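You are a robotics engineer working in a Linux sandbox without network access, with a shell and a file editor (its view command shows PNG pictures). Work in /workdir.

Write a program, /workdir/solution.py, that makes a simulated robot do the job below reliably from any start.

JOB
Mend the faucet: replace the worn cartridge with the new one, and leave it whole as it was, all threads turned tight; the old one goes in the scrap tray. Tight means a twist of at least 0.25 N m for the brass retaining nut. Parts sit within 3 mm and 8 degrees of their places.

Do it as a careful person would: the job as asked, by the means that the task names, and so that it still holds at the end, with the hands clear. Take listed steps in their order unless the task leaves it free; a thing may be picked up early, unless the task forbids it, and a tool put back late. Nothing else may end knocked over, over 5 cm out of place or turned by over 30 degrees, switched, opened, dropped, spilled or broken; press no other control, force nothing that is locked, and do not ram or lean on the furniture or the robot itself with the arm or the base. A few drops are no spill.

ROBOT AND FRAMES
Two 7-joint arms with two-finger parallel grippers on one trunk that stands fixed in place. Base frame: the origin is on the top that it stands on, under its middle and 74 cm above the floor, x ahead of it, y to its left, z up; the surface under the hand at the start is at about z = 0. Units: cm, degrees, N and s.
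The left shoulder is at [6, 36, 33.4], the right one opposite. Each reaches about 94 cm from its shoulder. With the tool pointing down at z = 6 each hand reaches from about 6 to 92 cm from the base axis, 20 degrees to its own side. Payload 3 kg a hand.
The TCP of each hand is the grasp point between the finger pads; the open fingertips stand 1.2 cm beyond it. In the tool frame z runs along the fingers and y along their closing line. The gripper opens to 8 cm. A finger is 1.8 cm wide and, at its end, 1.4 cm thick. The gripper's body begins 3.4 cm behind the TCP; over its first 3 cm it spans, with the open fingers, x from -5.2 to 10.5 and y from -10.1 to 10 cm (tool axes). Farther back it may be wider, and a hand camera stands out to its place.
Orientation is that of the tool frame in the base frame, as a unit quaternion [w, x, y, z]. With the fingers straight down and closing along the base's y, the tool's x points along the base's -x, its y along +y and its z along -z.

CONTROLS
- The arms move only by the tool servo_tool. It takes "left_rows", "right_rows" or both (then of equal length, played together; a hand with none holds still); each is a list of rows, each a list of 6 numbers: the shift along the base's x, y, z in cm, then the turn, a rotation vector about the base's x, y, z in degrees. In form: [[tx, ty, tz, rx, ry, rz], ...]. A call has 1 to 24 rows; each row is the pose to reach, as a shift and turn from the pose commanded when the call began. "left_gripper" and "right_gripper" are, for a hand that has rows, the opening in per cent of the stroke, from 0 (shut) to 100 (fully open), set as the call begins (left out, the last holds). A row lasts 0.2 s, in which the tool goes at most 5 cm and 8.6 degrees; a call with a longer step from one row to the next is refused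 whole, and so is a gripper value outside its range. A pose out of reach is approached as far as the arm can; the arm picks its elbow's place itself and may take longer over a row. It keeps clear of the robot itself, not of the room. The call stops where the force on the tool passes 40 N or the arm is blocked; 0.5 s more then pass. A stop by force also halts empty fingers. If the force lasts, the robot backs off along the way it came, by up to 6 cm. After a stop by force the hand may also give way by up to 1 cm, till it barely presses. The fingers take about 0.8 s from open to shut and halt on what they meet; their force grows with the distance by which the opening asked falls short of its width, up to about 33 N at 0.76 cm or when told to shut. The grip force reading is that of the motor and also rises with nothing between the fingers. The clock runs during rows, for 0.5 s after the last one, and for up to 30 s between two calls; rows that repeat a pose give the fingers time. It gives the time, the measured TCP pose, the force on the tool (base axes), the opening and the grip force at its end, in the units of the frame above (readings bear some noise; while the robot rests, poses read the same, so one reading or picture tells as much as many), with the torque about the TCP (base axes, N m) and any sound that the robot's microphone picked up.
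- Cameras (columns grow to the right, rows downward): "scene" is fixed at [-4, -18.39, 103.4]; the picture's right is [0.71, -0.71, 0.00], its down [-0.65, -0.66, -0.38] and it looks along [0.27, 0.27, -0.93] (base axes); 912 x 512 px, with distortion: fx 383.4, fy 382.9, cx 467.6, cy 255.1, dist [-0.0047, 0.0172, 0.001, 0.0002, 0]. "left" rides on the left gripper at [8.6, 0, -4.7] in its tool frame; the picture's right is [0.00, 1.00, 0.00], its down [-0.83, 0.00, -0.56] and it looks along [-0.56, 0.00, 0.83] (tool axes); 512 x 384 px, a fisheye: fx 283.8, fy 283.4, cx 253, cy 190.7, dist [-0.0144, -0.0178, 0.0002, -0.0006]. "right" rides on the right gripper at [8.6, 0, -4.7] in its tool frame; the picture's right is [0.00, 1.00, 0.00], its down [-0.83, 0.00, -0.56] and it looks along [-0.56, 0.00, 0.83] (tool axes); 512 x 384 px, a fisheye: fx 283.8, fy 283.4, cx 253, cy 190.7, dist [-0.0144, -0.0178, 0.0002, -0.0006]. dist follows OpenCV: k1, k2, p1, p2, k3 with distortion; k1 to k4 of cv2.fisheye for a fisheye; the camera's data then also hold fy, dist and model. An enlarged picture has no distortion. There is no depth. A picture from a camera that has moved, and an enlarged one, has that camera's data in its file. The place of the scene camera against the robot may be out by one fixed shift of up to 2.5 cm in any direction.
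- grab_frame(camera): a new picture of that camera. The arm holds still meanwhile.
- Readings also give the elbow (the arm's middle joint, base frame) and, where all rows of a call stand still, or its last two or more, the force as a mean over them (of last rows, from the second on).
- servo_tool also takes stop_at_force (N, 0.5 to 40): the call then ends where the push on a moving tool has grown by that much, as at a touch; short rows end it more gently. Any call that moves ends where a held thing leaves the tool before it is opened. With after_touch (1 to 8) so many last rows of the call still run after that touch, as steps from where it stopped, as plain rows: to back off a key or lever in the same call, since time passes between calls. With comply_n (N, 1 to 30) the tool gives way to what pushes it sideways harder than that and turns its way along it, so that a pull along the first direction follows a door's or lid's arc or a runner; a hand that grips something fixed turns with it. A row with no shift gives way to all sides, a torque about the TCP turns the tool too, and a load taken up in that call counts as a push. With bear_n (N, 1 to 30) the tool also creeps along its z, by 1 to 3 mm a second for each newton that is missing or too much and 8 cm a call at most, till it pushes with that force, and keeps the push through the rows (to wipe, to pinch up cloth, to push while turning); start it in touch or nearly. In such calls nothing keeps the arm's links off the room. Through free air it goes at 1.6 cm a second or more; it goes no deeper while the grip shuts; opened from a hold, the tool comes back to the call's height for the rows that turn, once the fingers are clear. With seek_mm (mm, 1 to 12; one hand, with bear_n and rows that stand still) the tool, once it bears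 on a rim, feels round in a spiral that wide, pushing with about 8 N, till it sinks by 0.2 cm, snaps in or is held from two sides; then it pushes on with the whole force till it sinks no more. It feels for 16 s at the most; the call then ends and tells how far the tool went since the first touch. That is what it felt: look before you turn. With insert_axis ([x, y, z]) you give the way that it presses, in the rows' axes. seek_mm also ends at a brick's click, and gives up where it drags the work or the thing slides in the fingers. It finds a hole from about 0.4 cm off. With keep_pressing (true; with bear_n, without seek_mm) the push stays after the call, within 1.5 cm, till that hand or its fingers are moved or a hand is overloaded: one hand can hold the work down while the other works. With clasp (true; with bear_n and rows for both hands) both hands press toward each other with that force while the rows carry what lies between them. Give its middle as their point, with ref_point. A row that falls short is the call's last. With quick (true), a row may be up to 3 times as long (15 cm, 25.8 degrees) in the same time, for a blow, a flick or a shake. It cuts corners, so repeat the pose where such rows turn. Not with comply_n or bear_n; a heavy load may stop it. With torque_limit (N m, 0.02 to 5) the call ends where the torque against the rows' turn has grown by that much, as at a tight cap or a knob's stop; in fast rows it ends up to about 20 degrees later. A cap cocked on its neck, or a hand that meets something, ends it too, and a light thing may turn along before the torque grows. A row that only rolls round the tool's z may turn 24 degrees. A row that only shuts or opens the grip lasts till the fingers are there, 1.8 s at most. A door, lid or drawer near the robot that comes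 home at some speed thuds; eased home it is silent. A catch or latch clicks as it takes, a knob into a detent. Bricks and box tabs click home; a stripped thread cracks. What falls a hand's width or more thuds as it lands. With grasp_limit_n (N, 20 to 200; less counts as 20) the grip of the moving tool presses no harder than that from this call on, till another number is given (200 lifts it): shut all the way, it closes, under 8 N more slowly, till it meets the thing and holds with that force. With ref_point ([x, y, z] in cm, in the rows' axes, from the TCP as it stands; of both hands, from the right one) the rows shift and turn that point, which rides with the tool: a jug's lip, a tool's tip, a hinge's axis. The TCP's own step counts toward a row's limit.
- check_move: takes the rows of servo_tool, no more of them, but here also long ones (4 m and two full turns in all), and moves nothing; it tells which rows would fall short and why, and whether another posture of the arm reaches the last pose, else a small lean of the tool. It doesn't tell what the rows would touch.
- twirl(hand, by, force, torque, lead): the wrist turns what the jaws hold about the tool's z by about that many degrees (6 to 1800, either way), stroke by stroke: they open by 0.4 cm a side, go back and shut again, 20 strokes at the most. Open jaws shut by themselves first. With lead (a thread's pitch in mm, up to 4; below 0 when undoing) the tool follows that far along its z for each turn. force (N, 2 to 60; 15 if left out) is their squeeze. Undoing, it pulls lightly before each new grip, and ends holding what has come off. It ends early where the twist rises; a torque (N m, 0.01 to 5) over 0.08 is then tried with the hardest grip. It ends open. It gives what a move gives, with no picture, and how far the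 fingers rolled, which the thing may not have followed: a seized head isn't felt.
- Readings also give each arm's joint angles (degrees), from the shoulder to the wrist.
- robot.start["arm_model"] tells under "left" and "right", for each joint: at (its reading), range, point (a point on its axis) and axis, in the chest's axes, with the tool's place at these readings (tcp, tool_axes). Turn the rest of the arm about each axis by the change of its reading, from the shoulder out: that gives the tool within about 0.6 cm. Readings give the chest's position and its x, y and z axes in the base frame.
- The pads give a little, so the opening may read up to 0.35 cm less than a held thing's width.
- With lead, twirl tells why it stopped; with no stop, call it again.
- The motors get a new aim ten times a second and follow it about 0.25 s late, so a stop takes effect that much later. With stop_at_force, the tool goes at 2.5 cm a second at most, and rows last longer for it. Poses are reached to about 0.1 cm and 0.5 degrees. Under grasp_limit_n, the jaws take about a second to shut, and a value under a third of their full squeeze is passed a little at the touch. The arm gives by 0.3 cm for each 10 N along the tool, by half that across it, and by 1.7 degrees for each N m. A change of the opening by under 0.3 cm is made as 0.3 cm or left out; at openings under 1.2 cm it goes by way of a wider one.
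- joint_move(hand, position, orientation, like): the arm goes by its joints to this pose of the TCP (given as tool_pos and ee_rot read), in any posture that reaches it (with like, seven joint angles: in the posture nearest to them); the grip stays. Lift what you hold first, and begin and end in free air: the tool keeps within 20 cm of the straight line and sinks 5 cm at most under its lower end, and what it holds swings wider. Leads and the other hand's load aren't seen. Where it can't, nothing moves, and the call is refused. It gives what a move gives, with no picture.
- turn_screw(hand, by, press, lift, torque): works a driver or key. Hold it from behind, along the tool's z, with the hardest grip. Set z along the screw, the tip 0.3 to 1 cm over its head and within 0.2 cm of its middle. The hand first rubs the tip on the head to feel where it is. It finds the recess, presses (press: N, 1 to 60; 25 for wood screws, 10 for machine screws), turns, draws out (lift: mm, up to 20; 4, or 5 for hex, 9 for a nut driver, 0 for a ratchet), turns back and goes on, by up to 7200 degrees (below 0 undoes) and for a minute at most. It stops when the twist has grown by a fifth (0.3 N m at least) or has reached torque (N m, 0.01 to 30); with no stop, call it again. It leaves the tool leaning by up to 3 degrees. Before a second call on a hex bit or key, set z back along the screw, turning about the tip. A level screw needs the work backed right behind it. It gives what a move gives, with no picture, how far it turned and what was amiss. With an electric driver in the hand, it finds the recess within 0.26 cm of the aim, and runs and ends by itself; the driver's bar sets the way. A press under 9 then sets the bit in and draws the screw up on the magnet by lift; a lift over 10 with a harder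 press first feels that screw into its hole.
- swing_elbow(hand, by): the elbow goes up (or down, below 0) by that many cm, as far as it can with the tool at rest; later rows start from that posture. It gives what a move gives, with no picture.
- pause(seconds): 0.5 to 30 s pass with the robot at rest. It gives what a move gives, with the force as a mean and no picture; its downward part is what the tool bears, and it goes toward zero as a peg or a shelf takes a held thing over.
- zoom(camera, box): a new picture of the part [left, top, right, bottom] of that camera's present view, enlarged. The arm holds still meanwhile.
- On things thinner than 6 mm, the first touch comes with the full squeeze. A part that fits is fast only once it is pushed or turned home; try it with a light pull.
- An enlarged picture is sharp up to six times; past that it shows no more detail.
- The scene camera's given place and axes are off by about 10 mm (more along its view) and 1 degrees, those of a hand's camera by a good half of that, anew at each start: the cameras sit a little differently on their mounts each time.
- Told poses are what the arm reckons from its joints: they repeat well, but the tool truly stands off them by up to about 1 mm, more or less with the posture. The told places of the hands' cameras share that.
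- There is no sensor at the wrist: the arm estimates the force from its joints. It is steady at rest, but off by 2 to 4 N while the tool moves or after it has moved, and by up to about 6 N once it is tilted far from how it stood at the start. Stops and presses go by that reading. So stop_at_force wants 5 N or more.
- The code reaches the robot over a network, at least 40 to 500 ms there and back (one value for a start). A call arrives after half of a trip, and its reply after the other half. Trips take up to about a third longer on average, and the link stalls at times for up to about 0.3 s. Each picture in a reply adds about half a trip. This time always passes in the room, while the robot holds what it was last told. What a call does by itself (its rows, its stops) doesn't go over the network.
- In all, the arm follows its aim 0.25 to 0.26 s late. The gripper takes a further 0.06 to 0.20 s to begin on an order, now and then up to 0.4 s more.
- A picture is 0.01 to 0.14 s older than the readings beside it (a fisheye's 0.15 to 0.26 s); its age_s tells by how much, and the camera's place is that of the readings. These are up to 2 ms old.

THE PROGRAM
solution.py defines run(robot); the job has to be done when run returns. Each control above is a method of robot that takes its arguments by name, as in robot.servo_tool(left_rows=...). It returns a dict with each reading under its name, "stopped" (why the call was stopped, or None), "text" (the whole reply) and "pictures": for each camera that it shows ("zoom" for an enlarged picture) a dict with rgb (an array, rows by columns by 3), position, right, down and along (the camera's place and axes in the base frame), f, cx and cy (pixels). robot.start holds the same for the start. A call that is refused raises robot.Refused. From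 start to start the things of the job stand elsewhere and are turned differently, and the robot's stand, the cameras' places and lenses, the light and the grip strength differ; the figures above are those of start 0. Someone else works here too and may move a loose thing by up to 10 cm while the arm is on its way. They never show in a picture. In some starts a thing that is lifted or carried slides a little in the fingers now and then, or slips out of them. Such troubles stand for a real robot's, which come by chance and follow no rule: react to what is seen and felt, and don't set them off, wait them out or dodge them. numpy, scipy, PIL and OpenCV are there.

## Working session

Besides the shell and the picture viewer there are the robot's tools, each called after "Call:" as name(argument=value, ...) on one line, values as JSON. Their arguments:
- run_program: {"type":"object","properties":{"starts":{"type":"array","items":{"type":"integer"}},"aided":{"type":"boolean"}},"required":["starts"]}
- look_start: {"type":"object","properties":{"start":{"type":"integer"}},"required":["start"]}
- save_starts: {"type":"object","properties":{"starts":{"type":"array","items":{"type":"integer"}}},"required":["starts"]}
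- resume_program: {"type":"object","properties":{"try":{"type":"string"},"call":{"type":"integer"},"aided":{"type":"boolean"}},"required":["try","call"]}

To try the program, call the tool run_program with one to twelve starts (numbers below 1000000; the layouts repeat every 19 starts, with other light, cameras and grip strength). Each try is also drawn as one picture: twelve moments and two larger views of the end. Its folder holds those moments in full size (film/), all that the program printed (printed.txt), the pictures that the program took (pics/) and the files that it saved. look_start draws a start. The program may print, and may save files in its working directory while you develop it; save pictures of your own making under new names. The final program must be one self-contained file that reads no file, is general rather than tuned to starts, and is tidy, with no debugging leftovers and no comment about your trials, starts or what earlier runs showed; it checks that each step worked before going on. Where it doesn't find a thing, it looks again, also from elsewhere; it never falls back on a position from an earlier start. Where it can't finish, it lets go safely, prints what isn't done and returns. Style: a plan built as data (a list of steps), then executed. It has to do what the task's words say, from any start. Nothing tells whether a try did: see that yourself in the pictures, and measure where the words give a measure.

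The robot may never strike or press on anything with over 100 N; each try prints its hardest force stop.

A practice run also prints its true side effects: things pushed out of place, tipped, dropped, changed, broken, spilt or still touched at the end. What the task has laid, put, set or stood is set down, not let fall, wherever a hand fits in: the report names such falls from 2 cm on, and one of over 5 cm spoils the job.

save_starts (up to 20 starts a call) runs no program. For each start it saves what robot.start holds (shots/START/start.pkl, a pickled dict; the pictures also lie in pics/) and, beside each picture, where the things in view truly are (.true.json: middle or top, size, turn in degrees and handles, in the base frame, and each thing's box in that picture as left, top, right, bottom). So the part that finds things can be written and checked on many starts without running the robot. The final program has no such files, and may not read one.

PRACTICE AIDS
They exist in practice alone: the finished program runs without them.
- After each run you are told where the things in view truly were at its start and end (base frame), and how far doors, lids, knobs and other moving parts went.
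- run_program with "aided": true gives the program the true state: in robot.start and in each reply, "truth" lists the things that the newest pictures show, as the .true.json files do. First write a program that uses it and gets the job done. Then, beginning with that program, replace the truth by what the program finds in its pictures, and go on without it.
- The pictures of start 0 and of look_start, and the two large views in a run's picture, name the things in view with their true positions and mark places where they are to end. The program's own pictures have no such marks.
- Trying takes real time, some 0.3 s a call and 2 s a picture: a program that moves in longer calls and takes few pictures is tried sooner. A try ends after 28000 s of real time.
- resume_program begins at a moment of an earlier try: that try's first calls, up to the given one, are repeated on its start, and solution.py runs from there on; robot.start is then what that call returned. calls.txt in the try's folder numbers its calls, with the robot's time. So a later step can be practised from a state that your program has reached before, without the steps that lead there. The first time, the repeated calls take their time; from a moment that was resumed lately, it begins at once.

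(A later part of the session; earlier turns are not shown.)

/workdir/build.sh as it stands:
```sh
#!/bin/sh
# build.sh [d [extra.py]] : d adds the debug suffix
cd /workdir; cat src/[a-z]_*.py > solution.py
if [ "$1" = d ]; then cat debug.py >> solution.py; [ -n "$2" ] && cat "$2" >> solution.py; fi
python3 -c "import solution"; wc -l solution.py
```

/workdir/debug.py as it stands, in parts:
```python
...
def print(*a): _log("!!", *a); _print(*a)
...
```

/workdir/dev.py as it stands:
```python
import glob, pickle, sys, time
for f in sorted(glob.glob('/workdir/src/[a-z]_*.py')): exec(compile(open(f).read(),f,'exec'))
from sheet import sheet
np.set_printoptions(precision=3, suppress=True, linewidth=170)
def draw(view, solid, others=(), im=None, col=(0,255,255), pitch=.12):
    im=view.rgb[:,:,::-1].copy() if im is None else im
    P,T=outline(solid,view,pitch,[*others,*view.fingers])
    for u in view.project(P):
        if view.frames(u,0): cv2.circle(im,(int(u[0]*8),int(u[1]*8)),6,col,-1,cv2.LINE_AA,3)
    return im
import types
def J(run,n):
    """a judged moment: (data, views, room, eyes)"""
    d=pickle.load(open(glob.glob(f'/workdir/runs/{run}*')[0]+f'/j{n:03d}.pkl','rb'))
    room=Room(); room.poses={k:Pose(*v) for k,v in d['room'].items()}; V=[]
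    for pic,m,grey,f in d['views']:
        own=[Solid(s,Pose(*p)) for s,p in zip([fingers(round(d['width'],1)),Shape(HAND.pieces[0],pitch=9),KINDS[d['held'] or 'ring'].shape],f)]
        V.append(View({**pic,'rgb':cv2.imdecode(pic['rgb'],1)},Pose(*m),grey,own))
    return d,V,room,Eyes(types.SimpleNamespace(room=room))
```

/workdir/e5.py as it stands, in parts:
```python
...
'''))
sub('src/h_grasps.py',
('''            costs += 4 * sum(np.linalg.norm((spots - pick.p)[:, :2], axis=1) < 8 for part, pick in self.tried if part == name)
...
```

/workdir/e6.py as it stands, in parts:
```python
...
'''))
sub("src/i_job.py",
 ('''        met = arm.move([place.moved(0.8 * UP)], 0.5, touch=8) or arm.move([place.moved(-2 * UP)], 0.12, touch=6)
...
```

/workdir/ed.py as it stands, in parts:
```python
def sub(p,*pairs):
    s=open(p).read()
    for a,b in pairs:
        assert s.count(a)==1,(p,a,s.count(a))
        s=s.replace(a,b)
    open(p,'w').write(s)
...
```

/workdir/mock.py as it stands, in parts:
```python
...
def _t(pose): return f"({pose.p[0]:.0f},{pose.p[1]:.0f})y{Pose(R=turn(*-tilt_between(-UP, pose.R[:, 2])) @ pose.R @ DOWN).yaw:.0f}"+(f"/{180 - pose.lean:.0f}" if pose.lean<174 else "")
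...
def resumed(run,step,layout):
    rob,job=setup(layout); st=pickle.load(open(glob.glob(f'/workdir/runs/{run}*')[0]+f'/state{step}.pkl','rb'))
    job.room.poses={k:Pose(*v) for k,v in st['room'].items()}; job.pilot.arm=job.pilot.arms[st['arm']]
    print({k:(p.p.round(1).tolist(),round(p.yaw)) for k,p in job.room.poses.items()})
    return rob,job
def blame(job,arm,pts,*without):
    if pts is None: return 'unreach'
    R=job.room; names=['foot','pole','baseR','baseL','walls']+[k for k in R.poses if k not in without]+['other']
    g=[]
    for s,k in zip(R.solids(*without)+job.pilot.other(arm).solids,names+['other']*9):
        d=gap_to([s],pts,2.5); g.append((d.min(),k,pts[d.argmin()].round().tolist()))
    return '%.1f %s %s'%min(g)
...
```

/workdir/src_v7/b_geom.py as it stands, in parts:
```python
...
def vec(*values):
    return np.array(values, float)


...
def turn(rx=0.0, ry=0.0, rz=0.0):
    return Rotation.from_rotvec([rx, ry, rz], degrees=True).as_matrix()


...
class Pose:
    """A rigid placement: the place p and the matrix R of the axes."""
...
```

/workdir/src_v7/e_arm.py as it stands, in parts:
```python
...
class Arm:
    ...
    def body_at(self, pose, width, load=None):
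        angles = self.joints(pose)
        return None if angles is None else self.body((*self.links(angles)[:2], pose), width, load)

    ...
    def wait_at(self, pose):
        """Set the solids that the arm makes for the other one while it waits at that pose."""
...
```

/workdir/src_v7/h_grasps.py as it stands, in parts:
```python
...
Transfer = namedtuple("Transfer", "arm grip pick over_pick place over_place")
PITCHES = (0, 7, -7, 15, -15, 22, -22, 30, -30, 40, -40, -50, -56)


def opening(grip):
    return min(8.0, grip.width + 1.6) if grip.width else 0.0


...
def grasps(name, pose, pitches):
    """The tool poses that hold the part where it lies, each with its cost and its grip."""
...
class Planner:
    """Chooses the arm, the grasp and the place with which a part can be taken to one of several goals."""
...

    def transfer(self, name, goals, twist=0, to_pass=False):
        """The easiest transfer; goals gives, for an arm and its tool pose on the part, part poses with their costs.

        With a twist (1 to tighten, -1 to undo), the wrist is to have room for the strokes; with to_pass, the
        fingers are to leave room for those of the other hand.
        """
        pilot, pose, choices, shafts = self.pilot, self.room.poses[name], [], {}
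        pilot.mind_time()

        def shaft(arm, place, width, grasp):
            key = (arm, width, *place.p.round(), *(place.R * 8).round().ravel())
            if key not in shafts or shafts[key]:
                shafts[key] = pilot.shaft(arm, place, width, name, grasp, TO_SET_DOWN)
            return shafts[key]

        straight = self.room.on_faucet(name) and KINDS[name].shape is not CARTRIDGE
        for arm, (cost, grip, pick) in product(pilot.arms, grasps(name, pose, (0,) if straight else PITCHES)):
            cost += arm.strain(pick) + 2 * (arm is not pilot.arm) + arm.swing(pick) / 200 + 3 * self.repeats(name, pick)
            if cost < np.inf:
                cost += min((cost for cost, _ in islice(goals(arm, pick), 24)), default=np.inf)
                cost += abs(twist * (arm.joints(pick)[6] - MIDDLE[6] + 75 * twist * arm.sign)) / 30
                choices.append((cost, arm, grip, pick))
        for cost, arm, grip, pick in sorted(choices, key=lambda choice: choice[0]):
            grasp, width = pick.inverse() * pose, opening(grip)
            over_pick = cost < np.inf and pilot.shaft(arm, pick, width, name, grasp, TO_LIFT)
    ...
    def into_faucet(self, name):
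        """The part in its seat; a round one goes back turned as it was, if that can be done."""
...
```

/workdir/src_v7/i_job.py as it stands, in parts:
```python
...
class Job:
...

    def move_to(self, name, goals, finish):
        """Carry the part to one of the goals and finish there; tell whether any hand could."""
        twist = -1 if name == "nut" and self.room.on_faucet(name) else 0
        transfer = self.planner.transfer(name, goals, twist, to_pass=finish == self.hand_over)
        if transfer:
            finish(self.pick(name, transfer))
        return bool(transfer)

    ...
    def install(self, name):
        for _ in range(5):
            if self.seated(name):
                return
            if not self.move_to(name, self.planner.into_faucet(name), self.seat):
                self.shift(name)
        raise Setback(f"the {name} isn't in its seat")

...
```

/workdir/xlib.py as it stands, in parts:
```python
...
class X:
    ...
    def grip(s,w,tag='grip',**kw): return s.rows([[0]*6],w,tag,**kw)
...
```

```bash
cd /workdir; cat > e7.py <<'EOF'
from ed import sub
sub("src/h_grasps.py",
 ('''PITCHES = (0, 7, -7, 15, -15, 22, -22, 30, -30, 40, -40, -50, -56)
''', '''PITCHES = (0, 7, -7, 15, -15, 22, -22, 30, -30, 40, -40, -50, -56)
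PITCHES_BETWEEN = (11, -11, 18, -18, 26, -26)
'''),
 ('''    def transfer(self, name, goals, twist=0, to_pass=False):''',
  '''    def transfer(self, name, goals, twist=0, to_pass=False, pitches=PITCHES):'''),
 ('''grasps(name, pose, (0,) if straight else PITCHES)):''', '''grasps(name, pose, (0,) if straight else pitches)):'''))
sub("src/i_job.py",
 ('''    def move_to(self, name, goals, finish):''', '''    def move_to(self, name, goals, finish, pitches=PITCHES):'''),
 ('''twist, to_pass=finish == self.hand_over)''', '''twist, to_pass=finish == self.hand_over, pitches=pitches)'''),
 ('''            if not self.move_to(name, self.planner.into_faucet(name), self.seat):
''', '''            goals = self.planner.into_faucet(name)
            if not any(self.move_to(name, goals, self.seat, pitches) for pitches in (PITCHES, PITCHES_BETWEEN)):
'''))
EOF
python3 e7.py; diff -r src_v7 src | grep '^[<>]' | cut -c1-140; cat > t_l2.py <<'EOF'
from mock import *
from mock import _t,_tr
rng=np.random.default_rng(int(sys.argv[1])); Planner.transfer=_tr
rob,job=resumed('048_start134',10,1); P=job.pilot; R=job.room; name='new cartridge'; base=dict(R.poses)
P.arm=P.arms[1]
for arm in P.arms: arm.wait_at(arm.rest)
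for k in range(5):
    R.poses=dict(base); job.planner.tried=[]; P.arm=P.arms[1]
    if k or sys.argv[1]=='1':
        R.poses[name]=Pose(vec(18.4,-14.8,0)+rng.normal(0,.15,3)*[1,1,0],turn(rz=32+rng.normal(0,2)))
        R.poses['faucet']=R.poses['barrel']=Pose(base['faucet'].p,turn(rz=rng.normal(0,.7)))
    out=[]
    for pitches in (PITCHES,PITCHES_BETWEEN):
        t=job.planner.transfer(name,job.planner.into_faucet(name),pitches=pitches)
        out.append(t and f"{t.arm.side} w{t.grip.width} {_t(t.pick)} gap {blame(job,t.arm,t.arm.body_at(t.pick,opening(t.grip)),name)}")
    print(R.poses[name].p.round(2),round(R.poses[name].yaw),round(R.poses['faucet'].yaw,1),out,flush=True)
EOF
(OMP_NUM_THREADS=1 timeout 60 python3 t_l2.py 0 > m0.txt 2>&1 & OMP_NUM_THREADS=1 timeout 60 python3 t_l2.py 1 > m1.txt 2>&1; wait); grep -hv "^{" m0.txt m1.txt | cut -c1-210
```

```text
> PITCHES_BETWEEN = (11, -11, 18, -18, 26, -26)
<     def transfer(self, name, goals, twist=0, to_pass=False):
>     def transfer(self, name, goals, twist=0, to_pass=False, pitches=PITCHES):
<         for arm, (cost, grip, pick) in product(pilot.arms, grasps(name, pose, (0,) if straight else PITCHES)):
>         for arm, (cost, grip, pick) in product(pilot.arms, grasps(name, pose, (0,) if straight else pitches)):
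<     def move_to(self, name, goals, finish):
>     def move_to(self, name, goals, finish, pitches=PITCHES):
<         transfer = self.planner.transfer(name, goals, twist, to_pass=finish == self.hand_over)
>         transfer = self.planner.transfer(name, goals, twist, to_pass=finish == self.hand_over, pitches=pitches)
<             if not self.move_to(name, self.planner.into_faucet(name), self.seat):
>             goals = self.planner.into_faucet(name)
>             if not any(self.move_to(name, goals, self.seat, pitches) for pitches in (PITCHES, PITCHES_BETWEEN)):
[ 18.47 -14.79   0.  ] 33 -1.0 [None, 'left w1.0 (18,-15)y-147/11 gap 0.6 faucet [24.0, -19.0, 12.0]']
[ 18.42 -14.82   0.  ] 32 -0.4 ['left w1.0 (18,-15)y-148/7 gap 0.4 faucet [24.0, -19.0, 12.0]', 'left w1.0 (18,-15)y-148/11 gap 0.9 faucet [23.0, -19.0, 12.0]']
[ 18.45 -14.6    0.  ] 31 -0.9 ['left w1.0 (18,-15)y-149/7 gap 0.3 faucet [24.0, -19.0, 12.0]', 'left w1.0 (18,-15)y-149/11 gap 0.7 faucet [23.0, -19.0, 12.0]']
[ 18.31 -14.79   0.  ] 32 -0.9 ['left w1.0 (18,-15)y-148/7 gap 0.4 faucet [24.0, -19.0, 12.0]', 'left w1.0 (18,-15)y-148/11 gap 0.9 faucet [23.0, -19.0, 12.0]']
[ 18.29 -14.88   0.  ] 33 0.7 ['left w1.0 (18,-15)y-147/7 gap 0.9 faucet [24.0, -19.0, 12.0]', 'left w1.0 (18,-15)y-147/11 gap 1.0 other [12.0, -22.0, 33.0]']
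[ 18.45 -14.68   0.  ] 29 0.6 ['left w1.0 (18,-15)y-151 gap 0.3 faucet [24.0, -19.0, 12.0]', 'left w1.0 (18,-15)y-151/11 gap 1.2 faucet [25.0, -13.0, 12.0]']
[ 18.47 -14.88   0.  ] 33 0.2 ['left w1.0 (18,-15)y-147/7 gap 0.6 faucet [24.0, -19.0, 12.0]', 'left w1.0 (18,-15)y-147/11 gap 1.0 faucet [24.0, -19.0, 12.0]']
[ 18.4  -14.72   0.  ] 32 -0.3 ['left w1.0 (18,-15)y-148/7 gap 0.5 faucet [24.0, -19.0, 12.0]', 'left w1.0 (18,-15)y-148/11 gap 0.9 faucet [23.0, -19.0, 12.0]']
[ 18.49 -14.79   0.  ] 30 -0.2 ['left w1.0 (18,-15)y-150/7 gap 0.6 faucet [24.0, -19.0, 12.0]', 'left w1.0 (18,-15)y-150/11 gap 1.1 faucet [23.0, -19.0, 12.0]']
[ 18.4  -14.84   0.  ] 34 -1.9 [None, None]
```

```bash
cd /workdir; sed -i 's/^PITCHES_BETWEEN = .*/PITCHES_BETWEEN = (11, -11, 13, -13, 18, -18, 26, -26)/' src/h_grasps.py; cat > t_l3.py <<'EOF'
from mock import *
from mock import _t,_tr
Planner.transfer=_tr
rob,job=resumed('048_start134',10,1); P=job.pilot; R=job.room; name='new cartridge'; base=dict(R.poses)
for arm in P.arms: arm.wait_at(arm.rest)
for x,y,c,f in [[(18.4,-14.84,34,-1.9),(18.6,-14.8,33,-1.4),(18.5,-14.6,33,-1.5)],[(18.5,-14.8,32,-2.5),(18.3,-15,35,-1),(18.7,-14.8,32,-1)]][int(sys.argv[1])]:
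    R.poses=dict(base); job.planner.tried=[]; P.arm=P.arms[1]
    R.poses[name]=Pose((x,y,0),turn(rz=c)); R.poses['faucet']=R.poses['barrel']=Pose(base['faucet'].p,turn(rz=f))
    t=job.planner.transfer(name,job.planner.into_faucet(name),pitches=PITCHES_BETWEEN)
    print(x,y,c,f,t and f"{t.arm.side} w{t.grip.width} {_t(t.pick)} gap {blame(job,t.arm,t.arm.body_at(t.pick,opening(t.grip)),name)}",flush=True)
EOF
(OMP_NUM_THREADS=1 timeout 30 python3 t_l3.py 0 > m0.txt 2>&1 & OMP_NUM_THREADS=1 timeout 30 python3 t_l3.py 1 > m1.txt 2>&1; wait); grep -hv "^{" m0.txt m1.txt | cut -c1-210; ./build.sh; awk 'length>120' solution.py; cp solution.py v8_plain.py; python3 resume.py 048_start134 10
```

```text
18.4 -14.84 34 -1.9 left w1.0 (18,-15)y-146/13 gap 0.3 other [12.0, -23.0, 33.0]
18.6 -14.8 33 -1.4 left w1.0 (19,-15)y-147/11 gap 0.3 faucet [24.0, -19.0, 12.0]
18.5 -14.6 33 -1.5 left w1.0 (18,-15)y-147/13 gap 0.4 faucet [23.0, -19.0, 12.0]
18.5 -14.8 32 -2.5 left w1.0 (18,-15)y-148/13 gap 0.4 faucet [23.0, -18.0, 12.0]
18.3 -15 35 -1 left w1.0 (18,-15)y-145/11 gap 0.6 faucet [24.0, -19.0, 12.0]
18.7 -14.8 32 -1 left w1.0 (19,-15)y-148/11 gap 0.5 faucet [24.0, -19.0, 12.0]
1950 solution.py
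2038 solution.py
try 048_start134 call 255
```

Call:
resume_program(try="048_start134", call=255)

```text
start 134: the program ran to its end; ended at 907 s after 221 calls; force stops 0; side effects: none; picture: runs/052_start134/film.png
truly, at the start (base frame, cm): cartridge middle [18.3, -14.8, 3.4], turned -58.0 degrees; faucet lever middle [14.2, 0.0, 14.8], turned -90.0 degrees; trim dome middle [17.5, 0.0, 11.9], turned -90.0 degrees; scrap tray top [17.5, 20.0, 0.4], turned -90.0 degrees; leaflet middle [44.9, 1.7, 13.3], turned -100.0 degrees
truly, at the end (base frame, cm): cartridge middle [17.3, 0.0, 11.9], turned -90.0 degrees; pressure ring middle [17.6, 0.0, 11.6], turned -90.0 degrees; faucet lever middle [14.2, 0.0, 14.8], turned -90.0 degrees; brass retaining nut middle [17.5, 0.0, 11.2], turned -108.0 degrees; trim dome middle [17.5, 0.0, 11.9], turned -90.0 degrees; worn cartridge middle [17.5, 20.1, 3.8], turned -135.0 degrees; scrap tray top [17.5, 20.0, 0.4], turned -90.0 degrees
put in the new cartridge: the new cartridge isn't where it was
The faucet is mended.
```

```bash
cd /workdir; ./build.sh; cmp solution.py v8_plain.py && echo plain; d=$(ls -d runs/* | tail -1); echo $d; grep "plan\|STEP\|!!\|check:\|twirl" $d/log.txt | cut -c1-210 | head -50
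```

```text
1950 solution.py
plain
runs/052_start134
[258 596s] STEP 10 put in the new cartridge
[258 606s]  plan new cartridge (0 calls): None
[263 616s]  plan new cartridge (5 calls): left w1.0 pick [ 18.47 -14.79   6.25] y-147 l11 -> [17.49  0.04 14.75] y179 l11
[270 625s] !! put in the new cartridge: the new cartridge isn't where it was
[288 658s]  plan new cartridge (2 calls): left w1.0 pick [ 18.48 -14.78   6.2 ] y-149 l7 -> [17.49  0.04 14.7 ] y179 l7
[319 707s] STEP 11 put on the ring
[323 715s]  plan ring (4 calls): right w3.6 pick [30.01 14.89  1.43] y119 l0 -> [17.49  0.04 12.52] y119 l0
[353 765s] STEP 12 put on the nut
[357 774s]  plan nut (4 calls): left w5.15 pick [ 25.   -27.52   2.21] y-61 l0 -> [17.49  0.04 12.2 ] y164 l0
[388 851s] STEP 13 tighten the nut
[390 853s]  plan nut (2 calls): left w5.15 pick [17.56 -0.14 12.67] y-44 l1 -> [17.56 -0.14 12.67] y-44 l0
[398 913s]    twirl left p=[17.54, -0.04, 12.41] F=[1.6, -1.9, 1.8] Tz=0.15 w=6.79   ['fingers rolled: 720.0', 'strokes: 5']
[399 963s]    twirl left p=[17.52, -0.0, 12.22] F=[1.8, -1.9, 0.6] Tz=0.02 w=6.76 the twist at the wrist rose to the torque asked for  ['fingers rolled: 363.0', 'strokes: 4']
[410 979s] STEP 14 snap on the dome
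[412 985s]  plan dome (2 calls): left w6.0 pick [ 40.01 -35.02   1.8 ] y149 l0 -> [17.49  0.04 12.2 ] y149 l0
[442 1043s] STEP 15 put on the lever
[444 1046s]  plan lever (2 calls): left w3.8 pick [ 30.   -35.05   1.4 ] y178 l0 -> [17.49  0.04 15.3 ] y179 l0
[474 1103s] STEP 16 take the hands away
[476 1106s] !! The faucet is mended.
```

View /workdir/runs/052_start134/film.png

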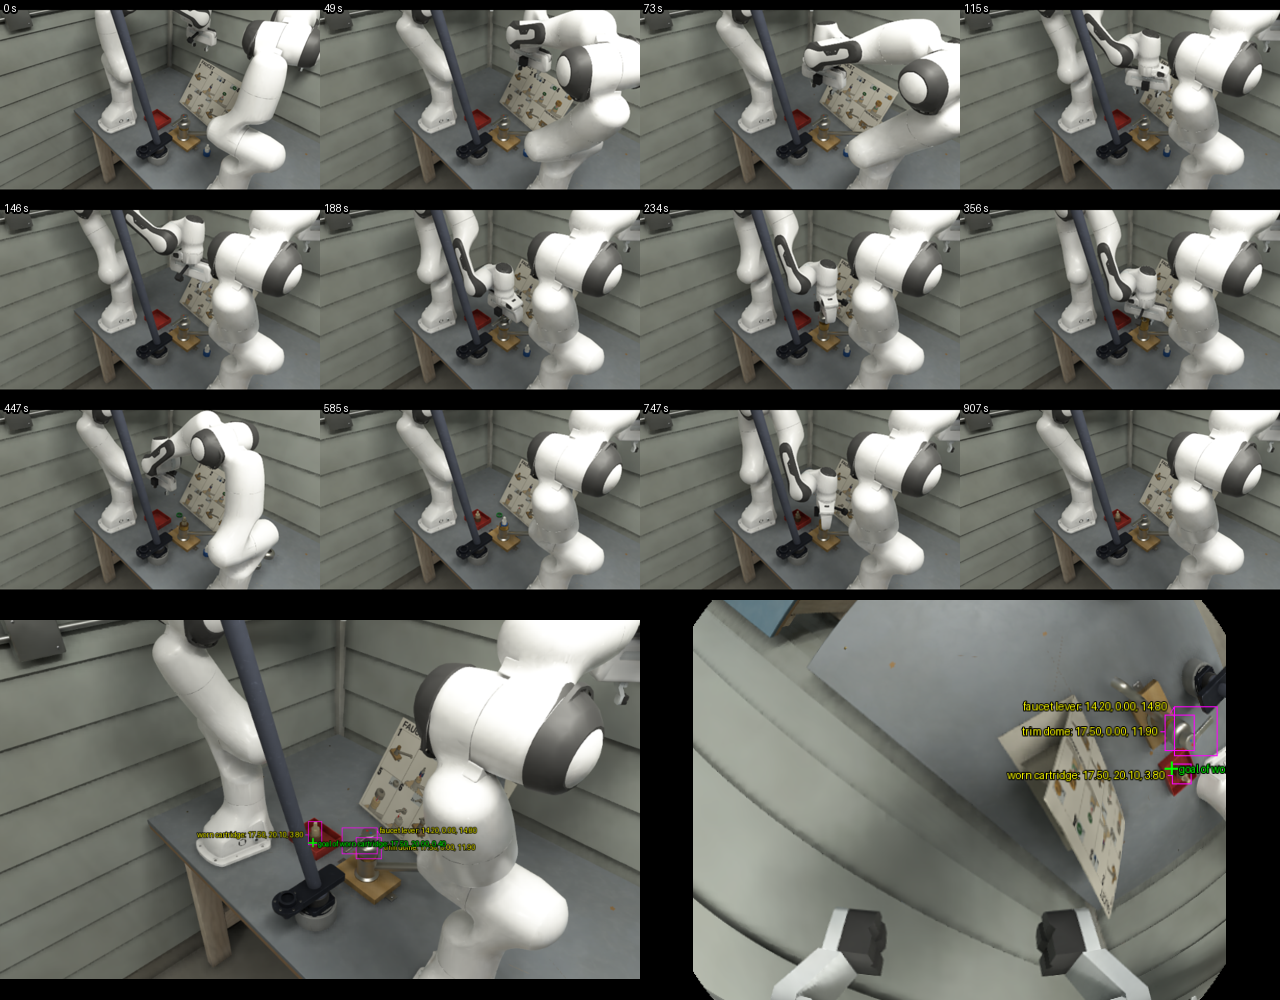

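```bash
cd /workdir; (OMP_NUM_THREADS=1 timeout 100 python3 mock.py 1 13 0 > m0.txt 2>&1 & OMP_NUM_THREADS=1 timeout 100 python3 mock.py 16 12 2 > m1.txt 2>&1; wait); cat m0.txt m1.txt | sed -E 's/^(L [0-9]+).*(\| new [^|]*).*(calls.*)$/\1 \2 \3/' | cut -c1-160; cmp solution.py v8_plain.py && echo plain; diff v7_plain.py solution.py | grep -c '^>'; grep -c "development only\|pickle" solution.py; python3 -c "import solution; print(callable(solution.run))"; grep -h slipped runs/049_*/printed.txt runs/051_*/printed.txt | sort | uniq -c; grep -l slipped runs/049_*/printed.txt runs/051_*/printed.txt | wc -l; grep -h "met something\|come to stand" runs/049_*/printed.txt runs/051_*/printed.txt | wc -l
```

```text
L 1 | new L (18,-15)y-148/7>(18,0)y180/7  calls 237
L 16 | new L (12,-23)y-82/15>(18,5)y90/15  calls 233
L 12 | new L (13,-12)y134/7>(22,-10)y-90/7  calls 227
plain
7
0
True
      2 put in the new cartridge: the new cartridge slipped
      2 put on the lever: the lever slipped
      1 put on the nut: the nut slipped
      4 snap on the dome: the dome slipped
5
4
```

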